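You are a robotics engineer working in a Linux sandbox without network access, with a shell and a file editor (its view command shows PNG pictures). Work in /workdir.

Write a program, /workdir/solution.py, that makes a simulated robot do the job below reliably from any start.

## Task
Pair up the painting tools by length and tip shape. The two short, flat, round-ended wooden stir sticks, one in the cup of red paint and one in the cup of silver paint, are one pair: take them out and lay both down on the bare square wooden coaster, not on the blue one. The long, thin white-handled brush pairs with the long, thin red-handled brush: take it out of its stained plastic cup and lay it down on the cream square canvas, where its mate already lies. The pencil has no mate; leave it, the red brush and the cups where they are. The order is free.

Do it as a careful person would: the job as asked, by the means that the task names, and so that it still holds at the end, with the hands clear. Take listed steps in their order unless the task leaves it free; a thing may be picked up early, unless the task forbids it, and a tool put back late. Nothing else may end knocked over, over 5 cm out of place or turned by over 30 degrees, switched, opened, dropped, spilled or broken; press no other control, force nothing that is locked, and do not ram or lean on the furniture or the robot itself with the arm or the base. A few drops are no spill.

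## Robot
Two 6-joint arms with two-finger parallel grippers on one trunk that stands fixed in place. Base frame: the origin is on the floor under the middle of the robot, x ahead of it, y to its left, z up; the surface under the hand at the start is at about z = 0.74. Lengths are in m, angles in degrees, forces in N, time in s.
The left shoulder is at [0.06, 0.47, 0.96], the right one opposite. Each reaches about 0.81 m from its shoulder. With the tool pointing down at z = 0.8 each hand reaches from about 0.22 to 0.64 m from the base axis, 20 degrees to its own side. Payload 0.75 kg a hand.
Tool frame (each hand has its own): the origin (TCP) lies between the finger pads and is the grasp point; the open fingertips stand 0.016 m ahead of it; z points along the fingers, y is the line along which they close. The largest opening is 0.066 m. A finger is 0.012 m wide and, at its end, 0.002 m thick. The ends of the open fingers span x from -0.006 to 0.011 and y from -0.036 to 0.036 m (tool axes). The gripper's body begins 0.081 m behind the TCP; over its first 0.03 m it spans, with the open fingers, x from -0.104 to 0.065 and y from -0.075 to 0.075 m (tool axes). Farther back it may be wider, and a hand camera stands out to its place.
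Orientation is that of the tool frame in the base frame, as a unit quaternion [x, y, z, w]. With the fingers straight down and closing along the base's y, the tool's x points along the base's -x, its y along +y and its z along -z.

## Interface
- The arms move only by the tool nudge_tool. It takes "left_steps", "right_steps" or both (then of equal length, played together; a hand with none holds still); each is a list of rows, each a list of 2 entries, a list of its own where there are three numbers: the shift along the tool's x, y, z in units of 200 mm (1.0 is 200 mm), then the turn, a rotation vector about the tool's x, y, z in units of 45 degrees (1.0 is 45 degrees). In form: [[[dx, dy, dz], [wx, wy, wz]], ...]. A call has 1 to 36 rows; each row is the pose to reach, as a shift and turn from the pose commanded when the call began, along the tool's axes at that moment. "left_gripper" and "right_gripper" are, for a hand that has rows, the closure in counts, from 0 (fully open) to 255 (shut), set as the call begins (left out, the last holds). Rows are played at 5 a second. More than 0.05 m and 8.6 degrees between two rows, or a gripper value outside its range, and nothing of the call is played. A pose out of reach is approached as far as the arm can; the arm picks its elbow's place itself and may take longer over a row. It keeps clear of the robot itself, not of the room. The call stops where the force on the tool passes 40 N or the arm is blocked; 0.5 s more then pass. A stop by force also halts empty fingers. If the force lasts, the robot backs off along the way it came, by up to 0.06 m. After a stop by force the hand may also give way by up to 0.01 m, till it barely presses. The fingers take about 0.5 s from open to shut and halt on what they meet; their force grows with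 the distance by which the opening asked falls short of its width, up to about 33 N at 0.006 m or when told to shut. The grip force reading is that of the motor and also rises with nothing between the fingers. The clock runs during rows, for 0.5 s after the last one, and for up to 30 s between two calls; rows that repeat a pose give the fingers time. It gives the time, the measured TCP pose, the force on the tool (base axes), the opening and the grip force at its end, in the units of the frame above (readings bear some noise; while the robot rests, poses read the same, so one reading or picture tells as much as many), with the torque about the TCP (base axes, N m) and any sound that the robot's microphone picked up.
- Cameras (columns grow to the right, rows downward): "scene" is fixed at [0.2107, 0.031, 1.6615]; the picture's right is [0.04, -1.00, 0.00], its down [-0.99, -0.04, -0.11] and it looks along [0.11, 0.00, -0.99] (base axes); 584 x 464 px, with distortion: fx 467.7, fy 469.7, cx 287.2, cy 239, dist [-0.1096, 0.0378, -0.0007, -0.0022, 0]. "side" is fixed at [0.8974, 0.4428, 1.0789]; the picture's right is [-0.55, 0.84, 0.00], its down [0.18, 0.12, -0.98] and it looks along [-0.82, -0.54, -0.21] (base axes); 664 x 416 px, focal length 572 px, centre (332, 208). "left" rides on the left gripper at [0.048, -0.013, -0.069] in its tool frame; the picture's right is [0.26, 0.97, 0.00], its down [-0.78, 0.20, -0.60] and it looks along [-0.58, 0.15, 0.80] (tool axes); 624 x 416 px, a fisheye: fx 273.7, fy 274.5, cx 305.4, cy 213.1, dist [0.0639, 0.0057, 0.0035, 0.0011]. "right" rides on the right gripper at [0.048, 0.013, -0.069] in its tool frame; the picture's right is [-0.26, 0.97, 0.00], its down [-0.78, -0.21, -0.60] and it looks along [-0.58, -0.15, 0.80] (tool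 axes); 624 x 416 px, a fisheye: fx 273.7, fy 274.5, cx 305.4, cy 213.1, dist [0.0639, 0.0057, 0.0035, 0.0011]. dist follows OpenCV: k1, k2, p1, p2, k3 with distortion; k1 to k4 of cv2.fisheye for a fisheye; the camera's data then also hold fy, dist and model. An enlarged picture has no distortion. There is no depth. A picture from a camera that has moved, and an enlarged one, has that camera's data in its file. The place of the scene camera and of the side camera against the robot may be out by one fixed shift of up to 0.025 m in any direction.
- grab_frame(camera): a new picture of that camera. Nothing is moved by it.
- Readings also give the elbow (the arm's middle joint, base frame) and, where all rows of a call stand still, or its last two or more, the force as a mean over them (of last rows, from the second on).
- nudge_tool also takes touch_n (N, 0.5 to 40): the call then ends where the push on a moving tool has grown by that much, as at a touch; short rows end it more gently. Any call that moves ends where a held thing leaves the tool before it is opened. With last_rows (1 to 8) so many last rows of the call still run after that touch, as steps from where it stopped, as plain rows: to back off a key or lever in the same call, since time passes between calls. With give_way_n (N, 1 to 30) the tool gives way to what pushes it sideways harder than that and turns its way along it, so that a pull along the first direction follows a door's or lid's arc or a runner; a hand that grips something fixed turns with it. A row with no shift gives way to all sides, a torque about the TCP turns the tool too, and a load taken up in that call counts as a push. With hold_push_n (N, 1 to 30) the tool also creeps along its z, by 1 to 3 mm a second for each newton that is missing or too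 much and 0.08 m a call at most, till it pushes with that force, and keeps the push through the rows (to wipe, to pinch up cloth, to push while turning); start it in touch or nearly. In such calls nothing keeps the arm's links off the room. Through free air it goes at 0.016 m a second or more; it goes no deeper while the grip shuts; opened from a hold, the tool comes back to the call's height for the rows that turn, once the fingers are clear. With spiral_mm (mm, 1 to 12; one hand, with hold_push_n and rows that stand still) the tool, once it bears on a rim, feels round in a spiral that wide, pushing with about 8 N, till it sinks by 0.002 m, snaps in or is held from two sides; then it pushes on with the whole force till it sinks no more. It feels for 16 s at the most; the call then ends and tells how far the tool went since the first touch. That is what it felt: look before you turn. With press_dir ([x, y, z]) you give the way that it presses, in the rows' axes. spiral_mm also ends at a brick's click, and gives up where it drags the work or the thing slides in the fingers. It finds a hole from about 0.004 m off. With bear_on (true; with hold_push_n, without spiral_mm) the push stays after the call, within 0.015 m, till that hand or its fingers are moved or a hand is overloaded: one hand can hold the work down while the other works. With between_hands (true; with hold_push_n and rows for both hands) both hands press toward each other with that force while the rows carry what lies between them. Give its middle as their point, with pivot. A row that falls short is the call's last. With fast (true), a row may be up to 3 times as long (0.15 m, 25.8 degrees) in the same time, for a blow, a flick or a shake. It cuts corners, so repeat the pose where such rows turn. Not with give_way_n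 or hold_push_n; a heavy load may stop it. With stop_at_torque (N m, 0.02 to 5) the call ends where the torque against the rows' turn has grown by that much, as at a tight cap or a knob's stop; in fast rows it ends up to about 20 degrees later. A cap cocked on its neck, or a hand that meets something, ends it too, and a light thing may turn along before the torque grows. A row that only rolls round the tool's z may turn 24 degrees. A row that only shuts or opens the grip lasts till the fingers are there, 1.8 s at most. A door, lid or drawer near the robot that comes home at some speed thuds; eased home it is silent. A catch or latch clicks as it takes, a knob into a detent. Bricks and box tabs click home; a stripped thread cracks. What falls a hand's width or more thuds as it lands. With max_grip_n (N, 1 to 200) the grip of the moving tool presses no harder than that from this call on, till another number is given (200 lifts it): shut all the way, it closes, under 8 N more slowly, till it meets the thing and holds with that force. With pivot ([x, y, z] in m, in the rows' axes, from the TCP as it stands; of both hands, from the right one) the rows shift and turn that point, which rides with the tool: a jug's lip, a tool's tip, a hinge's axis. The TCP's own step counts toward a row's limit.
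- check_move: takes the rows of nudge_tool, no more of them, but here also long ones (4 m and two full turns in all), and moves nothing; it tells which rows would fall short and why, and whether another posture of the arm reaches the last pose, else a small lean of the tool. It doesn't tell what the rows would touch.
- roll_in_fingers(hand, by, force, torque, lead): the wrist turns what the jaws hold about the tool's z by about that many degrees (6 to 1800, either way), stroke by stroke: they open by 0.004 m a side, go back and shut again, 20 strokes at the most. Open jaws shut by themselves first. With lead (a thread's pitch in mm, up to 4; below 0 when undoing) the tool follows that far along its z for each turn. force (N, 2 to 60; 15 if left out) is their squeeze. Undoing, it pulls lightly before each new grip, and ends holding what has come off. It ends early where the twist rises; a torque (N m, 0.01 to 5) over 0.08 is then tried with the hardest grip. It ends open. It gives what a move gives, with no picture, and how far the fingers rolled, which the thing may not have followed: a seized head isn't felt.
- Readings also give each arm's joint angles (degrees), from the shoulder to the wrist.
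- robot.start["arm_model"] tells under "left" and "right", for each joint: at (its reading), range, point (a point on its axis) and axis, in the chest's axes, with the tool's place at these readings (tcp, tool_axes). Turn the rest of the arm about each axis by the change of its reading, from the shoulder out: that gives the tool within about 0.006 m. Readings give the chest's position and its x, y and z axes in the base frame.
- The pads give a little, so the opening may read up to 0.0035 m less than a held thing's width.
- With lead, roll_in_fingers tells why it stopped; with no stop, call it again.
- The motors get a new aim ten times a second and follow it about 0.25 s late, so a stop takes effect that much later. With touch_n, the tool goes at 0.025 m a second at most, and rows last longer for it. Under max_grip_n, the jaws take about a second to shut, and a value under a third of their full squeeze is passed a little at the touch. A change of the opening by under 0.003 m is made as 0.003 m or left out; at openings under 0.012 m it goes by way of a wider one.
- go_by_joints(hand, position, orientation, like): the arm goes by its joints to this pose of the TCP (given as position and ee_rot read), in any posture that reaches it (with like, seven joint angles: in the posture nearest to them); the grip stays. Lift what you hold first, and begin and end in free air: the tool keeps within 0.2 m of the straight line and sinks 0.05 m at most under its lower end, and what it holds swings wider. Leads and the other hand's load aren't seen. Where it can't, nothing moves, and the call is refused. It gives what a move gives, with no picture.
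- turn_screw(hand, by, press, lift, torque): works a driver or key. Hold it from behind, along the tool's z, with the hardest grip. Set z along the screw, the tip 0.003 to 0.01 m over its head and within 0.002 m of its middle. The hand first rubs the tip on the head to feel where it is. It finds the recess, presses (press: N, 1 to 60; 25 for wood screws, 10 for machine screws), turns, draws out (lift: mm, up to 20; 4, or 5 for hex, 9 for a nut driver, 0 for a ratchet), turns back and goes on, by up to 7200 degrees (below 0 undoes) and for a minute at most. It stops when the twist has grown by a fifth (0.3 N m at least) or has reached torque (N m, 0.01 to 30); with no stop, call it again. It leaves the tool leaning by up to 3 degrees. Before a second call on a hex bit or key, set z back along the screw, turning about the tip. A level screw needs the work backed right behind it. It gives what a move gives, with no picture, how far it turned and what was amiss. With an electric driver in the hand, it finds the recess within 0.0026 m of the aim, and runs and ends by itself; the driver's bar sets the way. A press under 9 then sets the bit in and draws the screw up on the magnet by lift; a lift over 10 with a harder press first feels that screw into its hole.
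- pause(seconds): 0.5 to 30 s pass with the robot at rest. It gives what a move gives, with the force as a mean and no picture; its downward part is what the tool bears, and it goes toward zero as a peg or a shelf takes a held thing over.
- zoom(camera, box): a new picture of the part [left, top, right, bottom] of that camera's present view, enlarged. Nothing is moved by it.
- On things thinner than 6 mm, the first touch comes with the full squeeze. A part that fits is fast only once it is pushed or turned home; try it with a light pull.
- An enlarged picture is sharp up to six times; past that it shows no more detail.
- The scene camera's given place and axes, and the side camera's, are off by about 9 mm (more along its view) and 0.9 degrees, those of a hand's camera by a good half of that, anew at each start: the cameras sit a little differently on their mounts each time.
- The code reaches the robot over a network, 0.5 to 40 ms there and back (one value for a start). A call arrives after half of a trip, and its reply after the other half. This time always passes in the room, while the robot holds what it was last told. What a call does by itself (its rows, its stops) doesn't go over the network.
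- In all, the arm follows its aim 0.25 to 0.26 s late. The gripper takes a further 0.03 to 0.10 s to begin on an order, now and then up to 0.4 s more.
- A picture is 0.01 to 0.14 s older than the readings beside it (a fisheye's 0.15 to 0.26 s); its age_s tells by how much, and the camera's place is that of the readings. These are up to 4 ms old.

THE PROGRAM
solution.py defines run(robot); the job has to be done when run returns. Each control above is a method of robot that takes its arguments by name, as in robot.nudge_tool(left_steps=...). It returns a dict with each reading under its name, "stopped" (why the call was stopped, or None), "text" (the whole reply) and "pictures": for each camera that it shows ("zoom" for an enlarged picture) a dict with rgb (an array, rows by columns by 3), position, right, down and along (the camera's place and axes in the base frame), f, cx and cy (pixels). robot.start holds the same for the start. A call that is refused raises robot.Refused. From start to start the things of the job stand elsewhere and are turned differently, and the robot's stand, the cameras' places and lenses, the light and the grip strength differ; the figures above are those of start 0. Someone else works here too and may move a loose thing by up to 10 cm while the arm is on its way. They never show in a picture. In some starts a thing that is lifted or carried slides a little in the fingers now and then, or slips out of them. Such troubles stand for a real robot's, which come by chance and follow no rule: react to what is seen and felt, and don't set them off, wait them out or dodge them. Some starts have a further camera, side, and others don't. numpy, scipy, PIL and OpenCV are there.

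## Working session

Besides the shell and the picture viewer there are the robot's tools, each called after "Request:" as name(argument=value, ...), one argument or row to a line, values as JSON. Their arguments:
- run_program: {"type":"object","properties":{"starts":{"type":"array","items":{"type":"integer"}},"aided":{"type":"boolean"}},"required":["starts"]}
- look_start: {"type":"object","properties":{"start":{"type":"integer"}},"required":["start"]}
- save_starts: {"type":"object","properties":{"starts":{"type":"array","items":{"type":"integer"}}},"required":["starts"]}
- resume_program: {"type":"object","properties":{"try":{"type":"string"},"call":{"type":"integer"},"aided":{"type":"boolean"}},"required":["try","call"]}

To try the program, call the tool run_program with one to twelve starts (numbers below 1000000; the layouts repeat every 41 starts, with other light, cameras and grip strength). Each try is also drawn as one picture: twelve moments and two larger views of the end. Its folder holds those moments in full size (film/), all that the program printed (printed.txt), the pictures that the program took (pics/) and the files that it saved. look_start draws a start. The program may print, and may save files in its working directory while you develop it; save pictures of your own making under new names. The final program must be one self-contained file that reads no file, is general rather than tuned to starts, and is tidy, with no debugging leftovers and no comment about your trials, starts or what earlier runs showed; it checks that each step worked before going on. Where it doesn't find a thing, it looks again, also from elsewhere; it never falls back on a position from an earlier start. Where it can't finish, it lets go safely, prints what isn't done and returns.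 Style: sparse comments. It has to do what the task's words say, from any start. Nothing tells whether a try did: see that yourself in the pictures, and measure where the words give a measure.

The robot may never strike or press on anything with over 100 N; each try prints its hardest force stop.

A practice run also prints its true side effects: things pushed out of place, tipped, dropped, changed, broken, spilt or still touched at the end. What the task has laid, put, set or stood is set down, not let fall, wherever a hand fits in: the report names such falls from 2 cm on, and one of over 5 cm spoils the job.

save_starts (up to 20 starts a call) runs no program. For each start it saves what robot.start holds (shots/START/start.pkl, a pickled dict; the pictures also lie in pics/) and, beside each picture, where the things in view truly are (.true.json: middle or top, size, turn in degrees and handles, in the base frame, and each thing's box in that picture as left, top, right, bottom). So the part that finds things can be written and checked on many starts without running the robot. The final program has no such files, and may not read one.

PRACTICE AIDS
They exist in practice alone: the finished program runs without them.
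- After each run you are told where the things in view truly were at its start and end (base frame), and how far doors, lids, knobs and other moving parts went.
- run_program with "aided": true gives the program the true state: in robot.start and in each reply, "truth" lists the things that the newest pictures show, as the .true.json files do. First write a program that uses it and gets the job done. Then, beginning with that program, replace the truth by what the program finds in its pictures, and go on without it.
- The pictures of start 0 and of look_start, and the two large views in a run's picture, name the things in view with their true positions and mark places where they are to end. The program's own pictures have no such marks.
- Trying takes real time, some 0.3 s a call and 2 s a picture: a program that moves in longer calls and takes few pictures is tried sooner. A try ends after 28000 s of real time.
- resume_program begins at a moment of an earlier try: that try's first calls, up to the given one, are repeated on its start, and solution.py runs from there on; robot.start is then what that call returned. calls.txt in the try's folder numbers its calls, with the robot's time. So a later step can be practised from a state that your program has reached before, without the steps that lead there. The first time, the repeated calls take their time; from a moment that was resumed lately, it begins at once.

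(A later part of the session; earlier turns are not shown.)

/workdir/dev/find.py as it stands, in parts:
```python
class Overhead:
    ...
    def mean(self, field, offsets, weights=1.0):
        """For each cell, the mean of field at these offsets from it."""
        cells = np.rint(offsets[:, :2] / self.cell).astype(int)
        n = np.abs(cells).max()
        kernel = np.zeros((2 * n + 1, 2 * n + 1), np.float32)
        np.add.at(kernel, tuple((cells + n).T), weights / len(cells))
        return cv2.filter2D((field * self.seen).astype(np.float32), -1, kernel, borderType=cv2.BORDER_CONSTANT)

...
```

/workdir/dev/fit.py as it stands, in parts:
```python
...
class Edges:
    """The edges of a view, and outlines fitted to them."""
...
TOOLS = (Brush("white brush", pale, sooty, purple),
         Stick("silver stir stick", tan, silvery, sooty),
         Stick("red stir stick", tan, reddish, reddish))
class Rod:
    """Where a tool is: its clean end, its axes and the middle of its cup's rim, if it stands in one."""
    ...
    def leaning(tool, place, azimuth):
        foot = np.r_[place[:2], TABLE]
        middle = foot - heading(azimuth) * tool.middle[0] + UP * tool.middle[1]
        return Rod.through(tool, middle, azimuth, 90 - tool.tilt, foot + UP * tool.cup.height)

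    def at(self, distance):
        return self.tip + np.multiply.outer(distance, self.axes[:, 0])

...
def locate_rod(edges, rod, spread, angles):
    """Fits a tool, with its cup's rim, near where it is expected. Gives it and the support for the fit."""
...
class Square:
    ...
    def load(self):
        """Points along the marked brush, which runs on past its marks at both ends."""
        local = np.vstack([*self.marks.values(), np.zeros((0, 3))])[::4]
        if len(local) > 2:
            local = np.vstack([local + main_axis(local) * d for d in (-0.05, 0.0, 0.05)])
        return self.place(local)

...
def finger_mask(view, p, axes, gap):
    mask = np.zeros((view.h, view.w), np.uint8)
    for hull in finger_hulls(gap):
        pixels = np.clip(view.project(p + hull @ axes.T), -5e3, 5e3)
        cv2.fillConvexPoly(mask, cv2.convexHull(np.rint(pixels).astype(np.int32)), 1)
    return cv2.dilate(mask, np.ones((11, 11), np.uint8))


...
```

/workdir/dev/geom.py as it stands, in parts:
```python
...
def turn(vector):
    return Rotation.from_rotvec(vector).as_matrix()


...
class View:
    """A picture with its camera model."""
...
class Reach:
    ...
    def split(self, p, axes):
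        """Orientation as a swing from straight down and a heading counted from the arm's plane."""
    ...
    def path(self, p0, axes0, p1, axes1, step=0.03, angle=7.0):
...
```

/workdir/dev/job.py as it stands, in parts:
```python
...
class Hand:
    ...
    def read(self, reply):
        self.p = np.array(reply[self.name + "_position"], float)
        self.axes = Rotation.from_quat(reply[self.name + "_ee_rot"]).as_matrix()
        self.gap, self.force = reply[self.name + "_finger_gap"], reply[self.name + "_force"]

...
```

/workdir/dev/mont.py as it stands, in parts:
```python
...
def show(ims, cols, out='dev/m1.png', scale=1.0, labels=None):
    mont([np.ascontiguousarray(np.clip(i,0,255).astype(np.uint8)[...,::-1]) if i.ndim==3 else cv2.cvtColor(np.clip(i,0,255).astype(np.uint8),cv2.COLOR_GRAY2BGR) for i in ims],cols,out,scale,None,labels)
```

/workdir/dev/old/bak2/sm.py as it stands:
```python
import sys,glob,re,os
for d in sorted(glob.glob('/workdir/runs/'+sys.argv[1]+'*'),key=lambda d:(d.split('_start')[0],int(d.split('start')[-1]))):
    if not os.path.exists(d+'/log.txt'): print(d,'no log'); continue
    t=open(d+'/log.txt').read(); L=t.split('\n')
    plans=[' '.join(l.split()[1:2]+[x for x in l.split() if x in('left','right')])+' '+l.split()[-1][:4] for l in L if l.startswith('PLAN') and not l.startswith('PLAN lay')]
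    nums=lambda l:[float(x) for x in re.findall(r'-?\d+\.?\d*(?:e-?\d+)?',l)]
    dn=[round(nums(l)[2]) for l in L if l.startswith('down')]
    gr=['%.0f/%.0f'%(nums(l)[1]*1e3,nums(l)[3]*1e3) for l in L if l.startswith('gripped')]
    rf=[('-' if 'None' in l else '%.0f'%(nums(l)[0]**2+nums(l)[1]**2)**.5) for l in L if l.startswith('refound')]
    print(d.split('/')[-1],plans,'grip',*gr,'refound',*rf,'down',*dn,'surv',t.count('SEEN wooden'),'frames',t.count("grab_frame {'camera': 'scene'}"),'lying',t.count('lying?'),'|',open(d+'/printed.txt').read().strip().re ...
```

```bash
cd /workdir; cat dev/mont.py; python3 - <<'E'
import sys; sys.path.insert(0,'dev')
from mont import show
from PIL import Image; import numpy as np
d='runs/036_start82/pics/'
n=['085_zoom','087_zoom','090_zoom','082_zoom','104_zoom','105_zoom']
show([np.array(Image.open(d+k+'.png').convert('RGB')) for k in n],3,scale=1.0,labels=n)
E
cat runs/036_start82/pics/090_zoom.json; python3 dev/sm.py 037 v; grep -n -A45 'PLAN red' runs/037_start82/log.txt | cut -c1-200 | head -80
```

```text
import cv2, numpy as np, sys
def mont(files, cols, out, scale=1.0, crop=None, labels=None):
    ims=[]
    for i,f in enumerate(files):
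        im=cv2.imread(f) if isinstance(f,str) else f
        if crop: im=im[crop[1]:crop[3],crop[0]:crop[2]]
        im=cv2.resize(im,None,fx=scale,fy=scale,interpolation=cv2.INTER_CUBIC if scale>1 else cv2.INTER_AREA)
        if labels: cv2.putText(im,str(labels[i]),(3,16),0,0.55,(0,255,255),2)
        ims.append(im)
    h=max(i.shape[0] for i in ims); w=max(i.shape[1] for i in ims)
    rows=(len(ims)+cols-1)//cols
    M=np.zeros((rows*h,cols*w,3),np.uint8)
    for i,im in enumerate(ims):
        r,c=divmod(i,cols); M[r*h:r*h+im.shape[0],c*w:c*w+im.shape[1]]=im
    cv2.imwrite(out,M)
def show(ims, cols, out='dev/m1.png', scale=1.0, labels=None):
    mont([np.ascontiguousarray(np.clip(i,0,255).astype(np.uint8)[...,::-1]) if i.ndim==3 else cv2.cvtColor(np.clip(i,0,255).astype(np.uint8),cv2.COLOR_GRAY2BGR) for i in ims],cols,out,scale,None,labels)
{"position": [0.2688, -0.0312, 0.8944], "right": [-0.9042, 0.4225, -0.0625], "down": [0.4148, 0.9036, 0.1072], "along": [0.1018, 0.0711, -0.9923], "f": 735.5, "cx": 376.7, "cy": 210.6, "age_s": 0.219}037_start82 surv 4 frames 16 
   white l 62/50/0.0/0.0/0.028 c0.45 g6.4/48/7 rf14 dn-6 
   silver r 62/20/0.0/0.0/0.028 c0.65 g8.7/24/3 rf6 dn3 
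   red l 66/20/0.0/0.0/0.028 c0.76 g6.9/21/4 rf11 dn4
184:PLAN red stir stick 38 left 66 0.02 0.0/0.0/0.028 [ 0.459 -0.042  0.746] 311.462 0.0 0.7628
185-  move left 19 [0.315 0.011 0.905] [ 3.646 -0.287  6.89 ] 0.7272 0.0655 [4.6, -3.8, 6.6] None 111.5
186-  pic 25 call 77 zoom {'camera': 'left', 'box': [180, 35, 424, 279]}
187-  rod red stir stick [  6.702 -12.153  -9.779] [-0.238 -1.814  0.118 -2.386] 0.9285 0.8539 like 1.0
188-register [  6.702 -12.153  -9.779] [13.279 -5.181  0.   ]
189-  move left 6 [ 0.299 -0.013  0.852] [ 4.255 -0.64   7.176] 0.7113 0.0655 [3.3, -3.6, 5.3] None 113.7
190-  pic 26 call 79 zoom {'camera': 'left', 'box': [192, 91, 394, 292]}
191-  rod red stir stick [-6.124  0.439 -4.344] [-0.048 -0.342  0.649 -7.84 ] 0.9795 0.5275 like 1.0
192-  move left 5 [ 0.278 -0.028  0.804] [ 4.202 -1.018  2.447] 0.4338 0.0655 [4.5, -6.2, 3.6] None 115.6
193-  pic 27 call 81 zoom {'camera': 'left', 'box': [183, 140, 396, 354]}
194-  rod red stir stick [-1.82   1.668  6.138] [-0.135 -0.476  0.044 -1.847] 0.9403 0.46 like 0.9523
195-  centre [ 5.126  1.445 -9.672]
196-  move left 2 [ 0.274 -0.022  0.799] [-0.28   0.664 -8.93 ] 0.9871 0.0655 [7.4, -13.0, -3.4] None 117.0
197-  centre [  8.784  -5.606 -13.245]
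198-  move left 2 [ 0.274 -0.02   0.8  ] [ -2.678   6.254 -19.174] 2.0475 0.0655 [-3.4, 1.5, -9.6] None 117.9
199-  centre [  9.458  -6.362 -11.294]
200-  move left 2 [ 0.277 -0.025  0.81 ] [ -1.711   6.39  -19.928] 2.0781 0.0655 [-3.1, 3.4, -9.4] None 118.8
201-  centre [ 3.879  0.559 -3.744]
202-  pic 28 call 85 grab_frame {'camera': 'scene'}
203-TRUTH open [0.296, -0.011, 0.791] -45.0 36 [0.744, 0.838] exp [ 0.293 -0.012  0.777] -49 38 across -3
204-  move left 7 [ 0.278 -0.027  0.814] [ -1.211   4.79  -15.828] 1.9204 0.0069 [-0.4, 1.1, -0.2] None 123.6
205-  pic 28 call 87 grab_frame {'camera': 'scene'}
206-TRUTH closed [0.295, -0.01, 0.792] -47.0 35 [0.745, 0.839] exp [ 0.294 -0.014  0.781] -49 38 across -5
207-gripped 0.0069 0.0214 65.5741 0.0039
208-  move left 8 [ 0.263 -0.04   0.882] [  1.19    4.926 -21.592] 2.307 0.0069 [-0.3, 2.2, -8.9] None 125.8
209-  move left 2 [ 0.263 -0.041  0.889] [  0.69    3.426 -19.857] 2.1772 0.0069 [1.6, -4.8, -8.0] None 126.7
210-PLAN lay red stir stick [ 0.466 -0.054  0.746] 311.462 0.0 0.8472
211-carry heights [108 108 106 103  99  80  56  45  40  40  40  25  21   8   4   1   0   0   0]
212-  move left 2 [ 0.263 -0.042  0.905] [  0.89    2.926 -20.979] 2.1977 0.0069 [-0.5, 1.9, -8.4] None 127.7
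213-  move left 22 [ 0.441 -0.028  0.8  ] [-0.936 -0.593  2.337] 0.1841 0.0069 [-16.8, 22.3, 2.9] None 132.7
214-  pic 28 call 92 grab_frame {'camera': 'left'}
215-  square wooden coaster [ 0.45  -0.067  0.737] [ 2.863 -7.538 12.186] [-2.153 -2.021 -0.679] [0.87  0.861 0.991 0.   ] 0.8207
216-  square wooden coaster [0.482 0.023 0.737] [-5.383 -5.787  6.059] [ 2.167  0.741 -1.136] [0.155 0.084 0.823 0.392] 0.0
217-  square wooden coaster [ 0.444 -0.071  0.746] [ 2.579 -1.726  4.163] [-1.01  -2.964 -8.413] [0.887 0.777 0.992 0.   ] 0.7955
218-  square wooden coaster [ 0.396 -0.111  0.746] [-0.544 -0.366  2.065] [ 0.709  1.849 -0.522] [0.92  0.056 0.125 0.055] 0.2685
219-  square wooden coaster [ 0.444 -0.065  0.755] [ 2.291 -7.334 -3.653] [-0.247 -3.332 -0.198] [0.834 0.79  0.993 0.   ] 0.7877
220-  square wooden coaster [ 0.324 -0.117  0.755] [-2.025 -1.094  1.346] [ 1.011  0.335 -1.233] [0.085 0.    0.615 0.351] 0.0457
221-  square wooden coaster [ 0.442 -0.057  0.764] [ 4.354 -6.246 -6.794] [-3.02  -1.975 -1.111] [0.65  0.844 0.992 0.   ] 0.877
222-  square wooden coaster [ 0.428 -0.107  0.764] [ 2.458 -2.947  4.3  ] [-0.201 -0.142 -0.584] [0.304 0.336 0.141 0.   ] 0.3123
223-  pic 29 call 93 grab_frame {'camera': 'scene'}
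224-TRUTH hover [0.465, -0.038, 0.79] -140.0 79 [0.778, 0.802] exp [ 0.465 -0.055  0.792] -139 83 across -1
225-refound [-4.959 -9.574  1.059] -0.6796
226-register [-4.959 -9.574  1.059] [  8.32  -14.755   0.   ]
227-  move left 3 [ 0.442 -0.036  0.788] [ 3.456 -0.377  6.116] 0.4676 0.0069 [3.2, -3.8, 4.6] None 134.9
228-  move left 2 [ 0.438 -0.037  0.783] [ 3.749 -0.96   5.395] 0.7241 0.0069 [4.7, -6.9, 4.4] None 135.8
229-  move left 4 [ 0.436 -0.038  0.773] [ 2.342 -2.643  7.573] 0.7604 0.0069 [4.0, -6.1, 5.7] None 137.2
```

View /workdir/dev/m1.png

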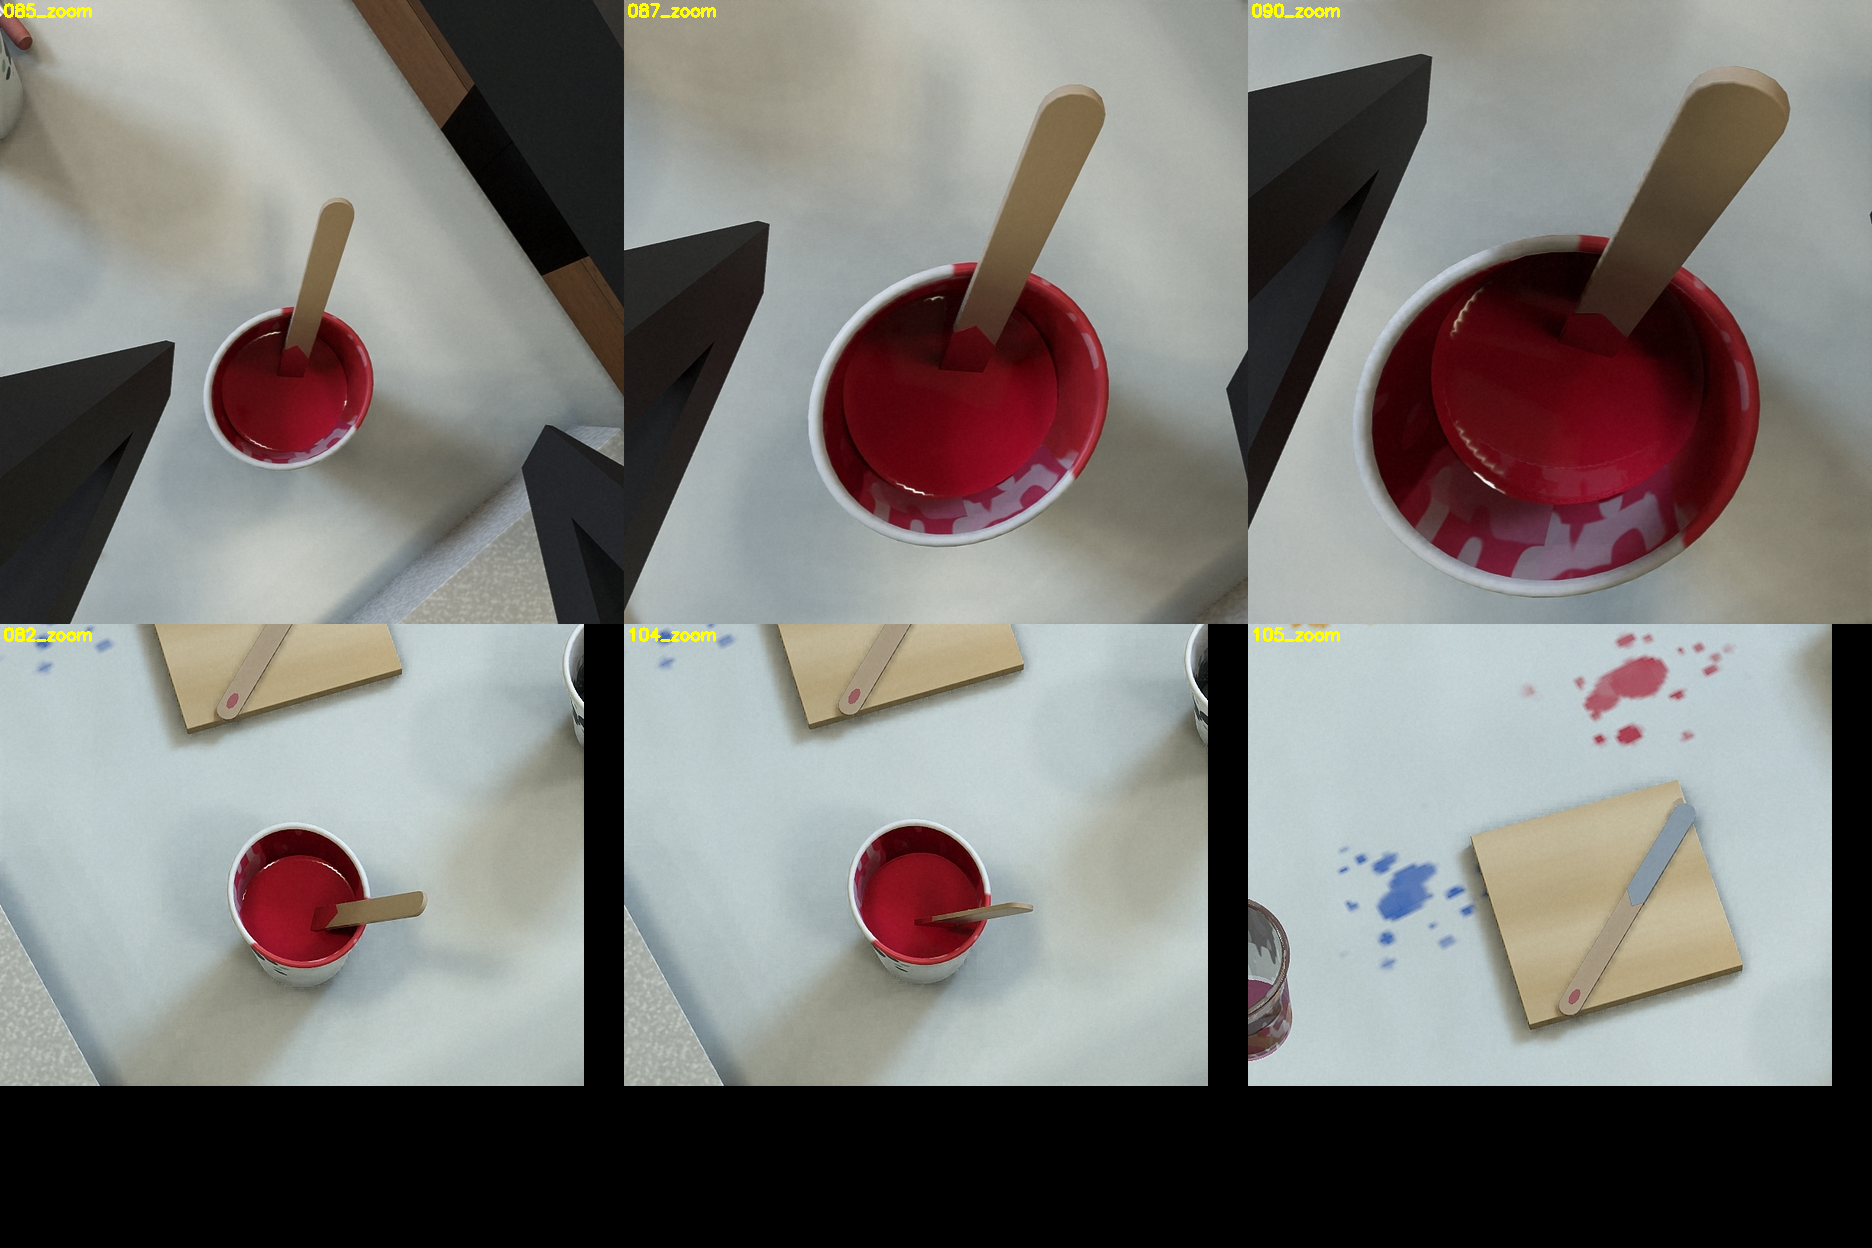

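```bash
cd /workdir; cat > solution.py <<'E'
import numpy as np, pickle
def run(robot):
    keep=[]
    def rep(tag,r):
        t=[x for x in r.get('truth') or [] if x['name']=='red stir stick']
        print(tag,r.get('time_s'),r.get('left_position'),r.get('left_ee_rot'),r.get('left_finger_gap'),r.get('left_finger_force'),r.get('stopped'),t)
    def look(tag):
        r=robot.zoom(camera='left',box=[150,110,450,410]); rep(tag,r); keep.append((tag,r['pictures']['zoom']))
    rep('start',robot.start)
    look('open')
    r=robot.nudge_tool(left_steps=[[[0,0,0],[0,0,0]]]*7,left_gripper=255,max_grip_n=15); rep('closed',r); print(r['text'])
    look('closed')
    pickle.dump(keep,open('keep.pkl','wb'))
E
sed -n 70,80p runs/036_start82/calls.txt
```

```text
70 111.5 s nudge_tool
71 111.5 s zoom
72 113.6 s nudge_tool
73 113.6 s zoom
74 115.5 s nudge_tool
75 116.6 s nudge_tool
76 116.6 s zoom
77 117.9 s nudge_tool
78 118.8 s nudge_tool
79 123.8 s nudge_tool
80 125.1 s nudge_tool
```

Request:
resume_program(
  try="036_start82",
  call=78,
  aided=true,
)

```text
start 82: the program ran to its end; ended at 124 s after 3 calls; force stops 0; side effects: red stick is still touched; picture: runs/038_start82/film.png
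truly, at the start (base frame, m): red stir stick middle [0.296, -0.011, 0.791], turned -45.0 degrees; square coaster middle [0.452, -0.058, 0.743], turned -103.0 degrees; silver stir stick middle [0.333, -0.177, 0.791], turned 11.0 degrees; art brush middle [0.504, 0.108, 0.814], turned 110.0 degrees; stretched canvas middle [0.31, 0.2, 0.758], turned -90.0 degrees; craft brush middle [0.348, 0.2, 0.78], turned -90.0 degrees; gold paint flip lid middle [0.532, 0.296, 0.836], turned to -0.0 degrees (shut 0.0, open 150.0); gold paint cap middle [0.532, 0.296, 0.824], turned -1.0 degrees; silver paint cup middle [0.33, -0.16, 0.768], turned -90.0 degrees; stained cup middle [0.48, 0.1, 0.771], turned -90.0 degrees; pearl paint flip lid middle [0.557, 0.352, 0.836], turned to -0.0 degrees (shut 0.0, open 150.0); gold paint bottle middle [0.532, 0.296, 0.784], turned -1.0 degrees; red paint cup middle [0.31, 0.0, 0.768], turned -30.0 degrees; pearl paint cap middle [0.557, 0.352, 0.824], turned -5.0 degrees; pencil middle [0.3, -0.25, 0.744], turned -90.0 degrees; pearl paint bottle middle [0.557, 0.352, 0.784], turned -5.0 degrees
truly, at the end (base frame, m): red stir stick middle [0.294, -0.006, 0.794], turned -119.0 degrees; square coaster middle [0.451, -0.06, 0.743], turned -102.0 degrees; silver stir stick middle [0.442, -0.066, 0.747], turned -147.0 degrees; art brush middle [0.298, 0.16, 0.78], turned 80.0 degrees; stretched canvas middle [0.31, 0.201, 0.758], turned -90.0 degrees; red paint cup middle [0.31, 0.001, 0.768], turned -30.0 degrees; silver paint cup middle [0.329, -0.164, 0.768], turned -90.0 degrees; craft brush middle [0.347, 0.2, 0.78], turned -90.0 degrees; stained cup middle [0.479, 0.099, 0.771], turned -90.0 degrees; pencil middle [0.3, -0.25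, 0.744], turned -90.0 degrees; sponge middle [0.495, -0.275, 0.756]; black paint flip lid middle [0.455, -0.785, 0.836], turned to -0.0 degrees (shut 0.0, open 150.0); black paint cap middle [0.455, -0.785, 0.824], turned -115.0 degrees; kitchen scale tare button middle [0.458, -0.49, 0.759], slid to -0.0 (shut 0.0, open 0.002); white paint flip lid middle [0.501, -0.75, 0.836], turned to -0.0 degrees (shut 0.0, open 150.0); white paint cap middle [0.501, -0.75, 0.824], turned -101.0 degrees
truly, parts that move: gold paint flip lid turns from 0 (shut) to 150 (open) degrees: -0 at the start, -0 to -0 on the way, -0 at the end; pearl paint flip lid turns from 0 (shut) to 150 (open) degrees: -0 at the start, -0 to -0 on the way, -0 at the end; black paint flip lid turns from 0 (shut) to 150 (open) degrees: -0 at the start, -0 to -0 on the way, -0 at the end; kitchen scale tare button slides from 0 (shut) to 2 (open) mm: -0 at the start, -0 to -0 on the way, -0 at the end; white paint flip lid turns from 0 (shut) to 150 (open) degrees: -0 at the start, -0 to -0 on the way, -0 at the end; blue paint flip lid turns from 0 (shut) to 150 (open) degrees: -0 at the start, -0 to -0 on the way, -0 at the end
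start 118.8 [0.276, -0.0248, 0.815] [-0.397, 0.879, -0.192, -0.182] 0.066 0.1 None [{'name': 'red stir stick', 'centre': [0.296, -0.011, 0.791], 'size': [0.01, 0.002, 0.114], 'yaw': -45.0, 'tilt': 36, 'foot_top_z': [0.744, 0.838]}]
open None None None None None None [{'name': 'red stir stick', 'centre': [0.296, -0.011, 0.791], 'size': [0.01, 0.002, 0.114], 'yaw': -45.0, 'tilt': 36, 'foot_top_z': [0.744, 0.838]}]
closed 123.6 [0.2752, -0.0234, 0.8159] [-0.397, 0.878, -0.194, -0.182] 0.0 23.4 None [{'name': 'red stir stick', 'centre': [0.294, -0.006, 0.794], 'size': [0.01, 0.002, 0.114], 'yaw': -119.0, 'tilt': 31, 'foot_top_z': [0.742, 0.845]}]
time_s: 123.6
left_position: [0.2752, -0.0234, 0.8159]
left_ee_rot: [-0.397, 0.878, -0.194, -0.182]
left_force: [6.7, -10.3, 0.4]
left_mean force: [7.35, -11.49, -4.64]
left_ft_torque: [0.24, 0.2, -0.21]
left_finger_gap: 0.0
left_finger_force: 23.4
left_joint angles: [57.9, 36.5, 0.0, 89.9, 38.6, 39.6, 79.2]
left_elbow: [0.1801, 0.2779, 1.1662]
right_position: [0.2685, -0.5803, 1.0471]
right_ee_rot: [0.002, 1.0, 0.011, 0.004]
right_force: [-2.7, 1.8, -1.0]
right_mean force: [-2.65, 1.97, -0.88]
right_ft_torque: [-0.07, -0.04, -0.02]
right_finger_gap: 0.0658
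right_finger_force: 0.0
right_joint angles: [-28.9, -23.2, 0.0, 115.5, 1.3, 87.8, -28.8]
right_elbow: [0.0051, -0.439, 1.259]
left joints allow a turn about the tool's z of: [250.0, -90.0]
chest position: [-0.0, 0.0003, 0.96]
chest axes: [[1.0, 0.0, 0.0], [0.0, 1.0, 0.0], [0.0, 0.0, 1.0]]
closed None None None None None None [{'name': 'red stir stick', 'centre': [0.294, -0.006, 0.794], 'size': [0.01, 0.002, 0.114], 'yaw': -119.0, 'tilt': 31, 'foot_top_z': [0.742, 0.845]}]
```

```bash
cd /workdir; python3 - <<'E'
import sys,pickle; sys.path.insert(0,'dev')
from mont import show
k=pickle.load(open('runs/038_start82/keep.pkl','rb'))
show([p['rgb'] for t,p in k],2,labels=[t for t,p in k])
E
```

```text
(no output)
```

View /workdir/dev/m1.png

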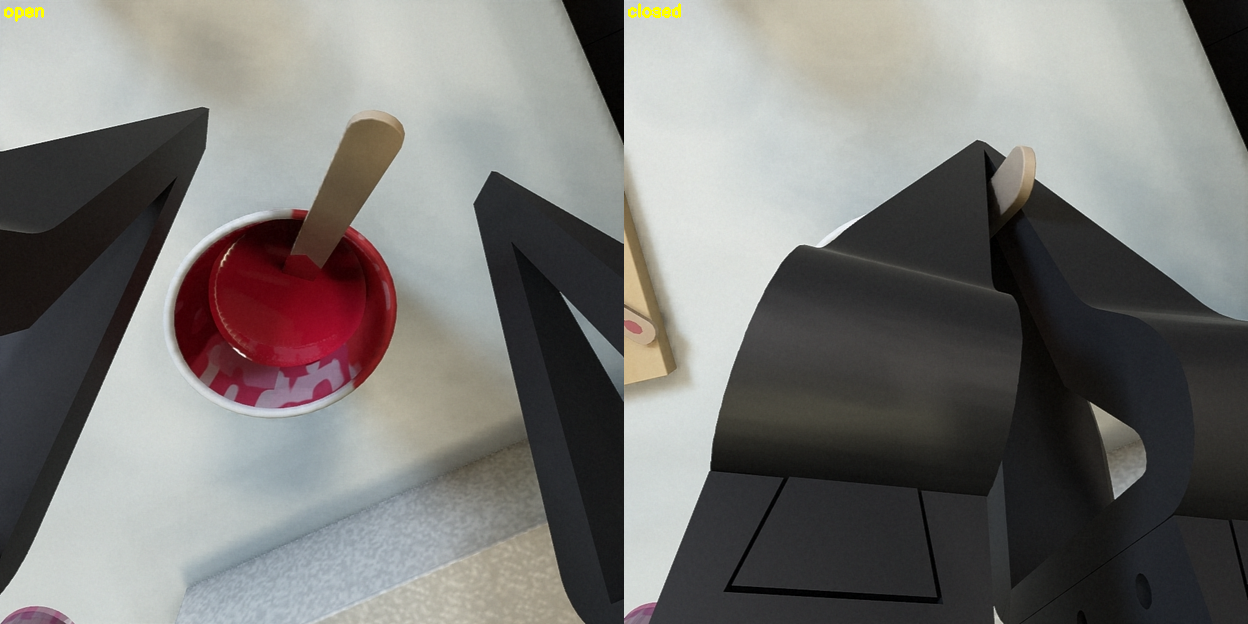

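```bash
cd /workdir; cat > solution.py <<'E'
import numpy as np, pickle
def run(robot):
    keep=[]
    def rep(tag,r):
        t=[(x['centre'],x['yaw'],x['tilt']) for x in r.get('truth') or [] if x['name']=='red stir stick']
        print(tag,r.get('time_s'),r.get('left_position'),r.get('left_finger_gap'),r.get('left_finger_force'),r.get('stopped'),t)
    def look(tag):
        r=robot.zoom(camera='left',box=[220,130,380,290]); keep.append((tag,r['pictures']['zoom'])); rep(tag,r)
    for g in (0.04,0.028,0.022,0.017,0.013,0.0):
        r=robot.nudge_tool(left_steps=[[[0,0,0],[0,0,0]]]*4,left_gripper=int(255*(1-g/0.066)),max_grip_n=15); rep(str(g),r)
        look(str(g))
    pickle.dump(keep,open('keep.pkl','wb'))
E
```

```text
(no output)
```

Request:
resume_program(
  try="036_start82",
  call=78,
  aided=true,
)

```text
start 82: the program ran to its end; ended at 129 s after 12 calls; force stops 0; side effects: red stick is still touched; picture: runs/039_start82/film.png
truly, at the start (base frame, m): red stir stick middle [0.296, -0.011, 0.791], turned -45.0 degrees; square coaster middle [0.452, -0.058, 0.743], turned -103.0 degrees; silver stir stick middle [0.333, -0.177, 0.791], turned 11.0 degrees; art brush middle [0.504, 0.108, 0.814], turned 110.0 degrees; stretched canvas middle [0.31, 0.2, 0.758], turned -90.0 degrees; craft brush middle [0.348, 0.2, 0.78], turned -90.0 degrees; gold paint flip lid middle [0.532, 0.296, 0.836], turned to -0.0 degrees (shut 0.0, open 150.0); gold paint cap middle [0.532, 0.296, 0.824], turned -1.0 degrees; silver paint cup middle [0.33, -0.16, 0.768], turned -90.0 degrees; stained cup middle [0.48, 0.1, 0.771], turned -90.0 degrees; pearl paint flip lid middle [0.557, 0.352, 0.836], turned to -0.0 degrees (shut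 0.0, open 150.0); gold paint bottle middle [0.532, 0.296, 0.784], turned -1.0 degrees; red paint cup middle [0.31, 0.0, 0.768], turned -30.0 degrees; pearl paint cap middle [0.557, 0.352, 0.824], turned -5.0 degrees; pencil middle [0.3, -0.25, 0.744], turned -90.0 degrees; pearl paint bottle middle [0.557, 0.352, 0.784], turned -5.0 degrees
truly, at the end (base frame, m): red stir stick middle [0.295, -0.006, 0.794], turned -120.0 degrees; square coaster middle [0.451, -0.06, 0.743], turned -102.0 degrees; silver stir stick middle [0.442, -0.066, 0.747], turned -147.0 degrees; art brush middle [0.298, 0.16, 0.78], turned 80.0 degrees; stretched canvas middle [0.31, 0.201, 0.758], turned -90.0 degrees; red paint cup middle [0.31, 0.002, 0.768], turned -29.0 degrees; silver paint cup middle [0.329, -0.164, 0.768], turned -90.0 degrees; craft brush middle [0.347, 0.2, 0.78], turned -90.0 degrees; stained cup middle [0.479, 0.099, 0.771], turned -90.0 degrees; pencil middle [0.3, -0.25, 0.744], turned -90.0 degrees; sponge middle [0.495, -0.275, 0.756]; black paint flip lid middle [0.455, -0.785, 0.836], turned to -0.0 degrees (shut 0.0, open 150.0); black paint cap middle [0.455, -0.785, 0.824], turned -115.0 degrees; kitchen scale tare button middle [0.458, -0.49, 0.759], slid to -0.0 (shut 0.0, open 0.002); white paint flip lid middle [0.501, -0.75, 0.836], turned to -0.0 degrees (shut 0.0, open 150.0); white paint cap middle [0.501, -0.75, 0.824], turned -101.0 degrees
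truly, parts that move: gold paint flip lid turns from 0 (shut) to 150 (open) degrees: -0 at the start, -0 to -0 on the way, -0 at the end; pearl paint flip lid turns from 0 (shut) to 150 (open) degrees: -0 at the start, -0 to -0 on the way, -0 at the end; black paint flip lid turns from 0 (shut) to 150 (open) degrees: -0 at the start, -0 to -0 on the way, -0 at the end; kitchen scale tare button slides from 0 (shut) to 2 (open) mm: -0 at the start, -0 to -0 on the way, -0 at the end; white paint flip lid turns from 0 (shut) to 150 (open) degrees: -0 at the start, -0 to -0 on the way, -0 at the end
0.04 121.7 [0.2751, -0.0242, 0.8158] 0.0391 0.2 None [([0.296, -0.011, 0.791], -45.0, 36)]
0.04 None None None None None [([0.296, -0.011, 0.791], -45.0, 36)]
0.028 123.2 [0.2753, -0.0234, 0.8156] 0.0281 0.1 None [([0.296, -0.011, 0.791], -45.0, 36)]
0.028 None None None None None [([0.296, -0.011, 0.791], -45.0, 36)]
0.022 124.8 [0.2752, -0.0238, 0.8163] 0.0223 0.1 None [([0.296, -0.011, 0.791], -45.0, 36)]
0.022 None None None None None [([0.296, -0.011, 0.791], -45.0, 36)]
0.017 126.3 [0.2755, -0.0236, 0.8164] 0.0184 0.0 None [([0.296, -0.011, 0.791], -45.0, 36)]
0.017 None None None None None [([0.296, -0.011, 0.791], -45.0, 36)]
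0.013 127.7 [0.2753, -0.0234, 0.8168] 0.0133 0.1 None [([0.295, -0.009, 0.791], -56.0, 36)]
0.013 None None None None None [([0.295, -0.009, 0.791], -56.0, 36)]
0.0 129.4 [0.2754, -0.0235, 0.8173] 0.0 29.7 None [([0.295, -0.006, 0.794], -120.0, 31)]
0.0 None None None None None [([0.295, -0.006, 0.794], -120.0, 31)]
```

```bash
cd /workdir; python3 - <<'E'
import sys,pickle; sys.path.insert(0,'dev')
from mont import show
k=pickle.load(open('runs/039_start82/keep.pkl','rb'))
show([p['rgb'] for t,p in k],3,scale=0.8,labels=[t for t,p in k])
E
```

```text
(no output)
```

View /workdir/dev/m1.png

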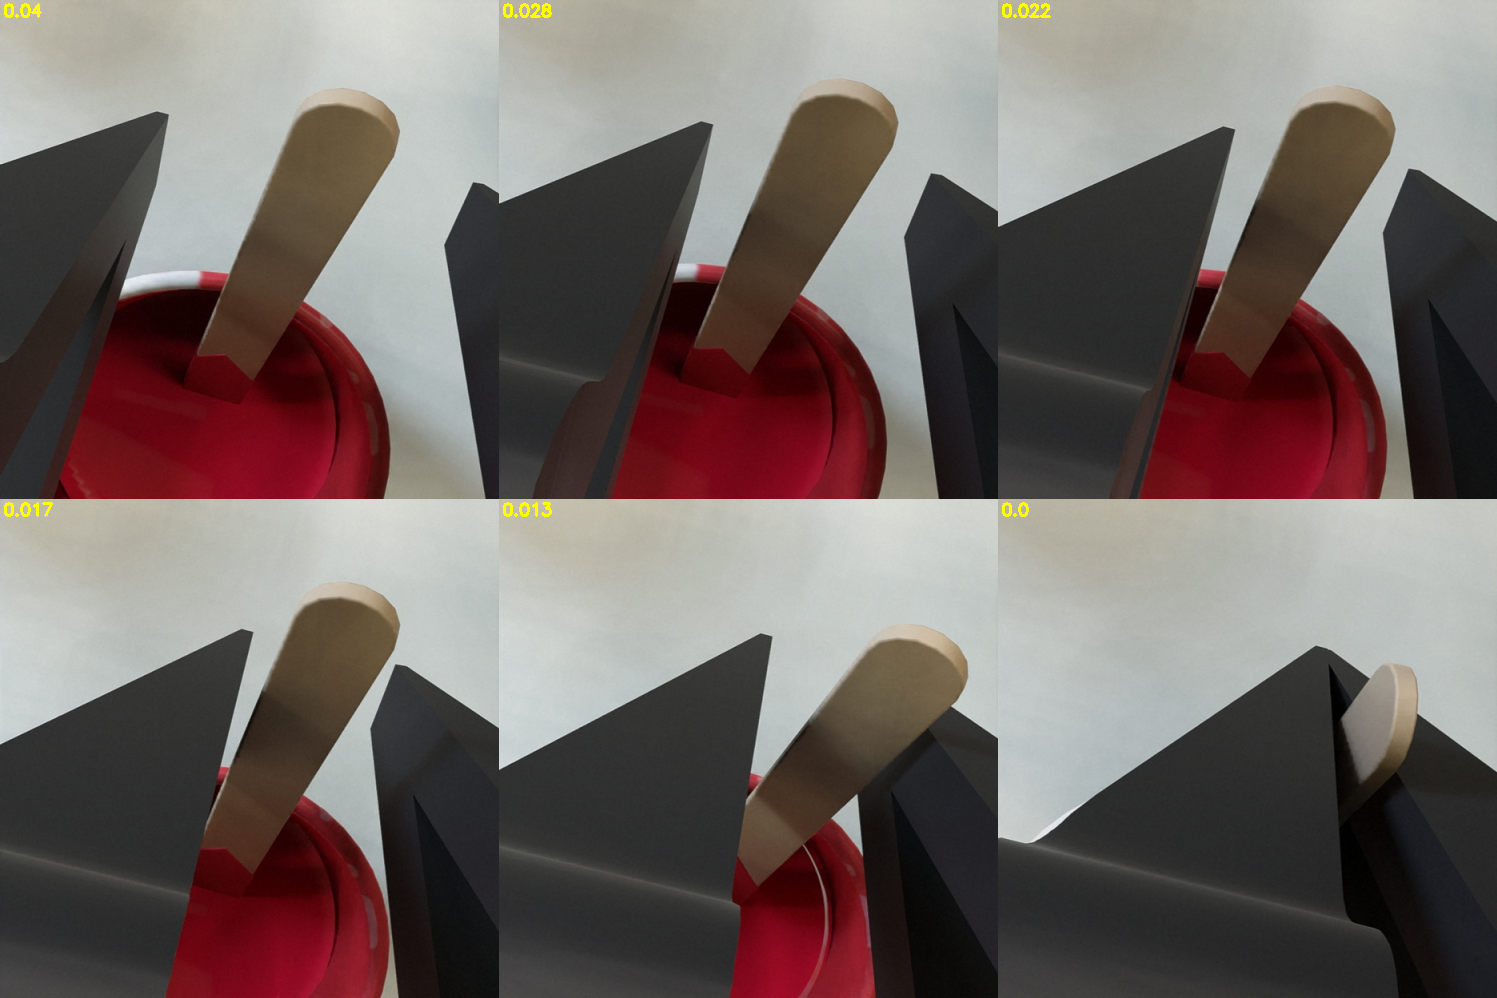

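```bash
cd /workdir; cat dev/t_lib.py; cat > dev/t_off.py <<'E'
import sys,pickle,json; sys.path.insert(0,'dev')
import numpy as np
src=''.join(open(f'dev/{f}.py').read() for f in ('geom','fit','find','plan','job'))
LOG=lambda *a: None
exec(src)
np.set_printoptions(precision=2,suppress=True)
L=pickle.load(open('runs/037_start82/log.pkl','rb'))
mount=[k['mount'] for k in L if k.get('hand')=='left'][-1]; print('mount',mount*1e3)
def E(pic,p,axes,gap):
    v=View(pic); v.origin=v.origin+axes@mount[:3]; v.axes=turn(axes@mount[3:])@v.axes
    return Edges(v,finger_mask(v,p,axes,gap))
axes=Rotation.from_quat([-0.397, 0.879, -0.192, -0.182]).as_matrix()
tool=TOOLS[2]
ps=[[0.276, -0.0248, 0.815],[0.2751, -0.0242, 0.8158],[0.2753, -0.0234, 0.8156],[0.2752, -0.0238, 0.8163],[0.2755, -0.0236, 0.8164]]
gs=[0.066,0.039,0.028,0.0223,0.0184]
pics=[pickle.load(open('runs/038_start82/keep.pkl','rb'))[0][1]]+[p for t,p in pickle.load(open('runs/039_start82/keep.pkl','rb'))]
rod=Rod.leaning(tool,np.array([0.308,-0.003,0.79]),45.0)
for pic,p,g in zip(pics,ps,gs):
    p=np.array(p); e=E(pic,p,axes,g)
    r,s=locate_rod(e,rod,[0.007]*3 if g>0.06 else [0.004]*3,3.0 if g>0.06 else 1.5)
    if g>0.06: rod=r
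    print(g,'offset',axes.T@(r.at(0.02)-p)*1e3,'roll',np.degrees(np.arcsin(r.axes[:,2]@axes[:,1])).round(1),'skew',np.degrees(np.arcsin(r.axes[:,0]@axes[:,1])).round(1),round(s,2))
E
python3 dev/t_off.py
```

```text
import sys,pickle,time,glob; sys.path.insert(0,'dev')
import numpy as np
np.set_printoptions(precision=3,suppress=True,linewidth=200)
VERB=[True]
def LOG(*a):
    if VERB[0]: print(*[np.round(x,3) if isinstance(x,(float,np.floating)) else x for x in a])
def KEEP(*a): pass
for f in ('geom','fit','find'): exec(compile(open(f'dev/{f}.py').read(),f'dev/{f}.py','exec'))
from mont import show
def draw(edges,pts,im=None,col=(0,255,0)):
    im=edges.view.rgb.copy() if im is None else im
    for u,v in edges.view.project(pts):
        if abs(u)<5e3 and abs(v)<5e3: cv2.circle(im,(int(round(u)),int(round(v))),1,col,-1)
    return im
class Fake:
    doubt=1.0
    def __init__(s,pics): s.pics=pics
    def close_up(s,points,border):
        best=None
        for p in s.pics:
            v=View(p); px=v.project(points.mean(0)); d=np.linalg.norm(px-[v.w/2,v.h/2])/v.f[0]
            if best is None or d<best[0]: best=(d,v)
        s.last=Edges(best[1]); return s.last
mount [ 1.93 -6.25 -3.13 -1.39  1.29  5.45]
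0.066 offset [ 1.86 -1.79  0.8 ] roll -5.9 skew -0.6 0.94
0.039 offset [ 1.3  -2.81  1.4 ] roll -3.4 skew -0.5 0.9
0.028 offset [ 4.24 -3.34  0.44] roll -7.0 skew -0.3 0.64
0.0223 offset [ 3.25 -2.95  0.67] roll -6.9 skew -0.5 0.59
0.0184 offset [  5.42 -11.18   7.16] roll -5.7 skew -0.2 0.27
```

```bash
cd /workdir; cat > dev/t_roll.py <<'E'
import glob,re,numpy as np
nums=lambda l:[float(x) for x in re.findall(r'-?\d+\.?\d*(?:e-?\d+)?',l)]
R={}
for f in sorted(glob.glob('runs/0[23]*/log.txt')):
    cur=None
    for l in open(f):
        if l.startswith('PLAN') and not l.startswith('PLAN lay'):
            w=l.split(); h=[x for x in w if x in('left','right')]
            cur=dict(tool=w[1],hand=h and h[0],fits=[],cent=[]) if 'stick' in l and h else None
        elif cur and l.startswith('  rod'): cur['fits'].append(nums(l))
        elif cur and l.startswith('  centre'): cur['cent'].append(nums(l))
        elif cur and l.startswith('gripped'):
            if len(cur['fits'])==3 and cur['cent']: R.setdefault((cur['tool'],cur['hand']),[]).append([f[6] for f in cur['fits']]+[len(cur['cent']),cur['cent'][-1][1],nums(l)[0]*1e3])
            cur=None
        elif l.startswith('SEEN'): cur=None
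np.set_printoptions(precision=1,suppress=True)
for k,v in R.items():
    v=np.array(v); print(k,len(v),'mean',v.mean(0),'sd',v.std(0),'sum',v[:,:2].sum(1).mean().round(1),v[:,:2].sum(1).std().round(1),np.percentile(v[:,:2].sum(1),[0,5,95,100]))
E
python3 dev/t_roll.py; du -sh runs; df -h /workdir | tail -1
```

```text
('silver', 'right') 62 mean [-0.1  0.6 -1.4  1.8  0.2  7.7] sd [1.4 1.6 1.7 0.8 0.7 0.8] sum 0.5 1.8 [-2.6 -2.2  3.9  4.9]
('red', 'right') 30 mean [-4.2 -0.6 -1.3  2.2 -0.1  8.2] sd [1.3 2.1 1.6 1.2 0.5 0.7] sum -4.8 2.0 [-10.9  -8.5  -2.1  -1.9]
('red', 'left') 39 mean [-4.  -5.1 -1.   2.8  0.1  7.3] sd [2.4 3.8 2.4 1.7 0.7 1. ] sum -9.1 3.3 [-15.8 -13.5  -4.6   3.2]
('silver', 'left') 9 mean [-3.1 -1.9  0.9  1.4 -0.   7.3] sd [1.4 2.9 2.  0.5 0.5 0.4] sum -5.1 3.3 [-11.9 -10.4  -1.6  -1.2]
14G	runs
/dev/vda        252G   16G   66G  19% /
```

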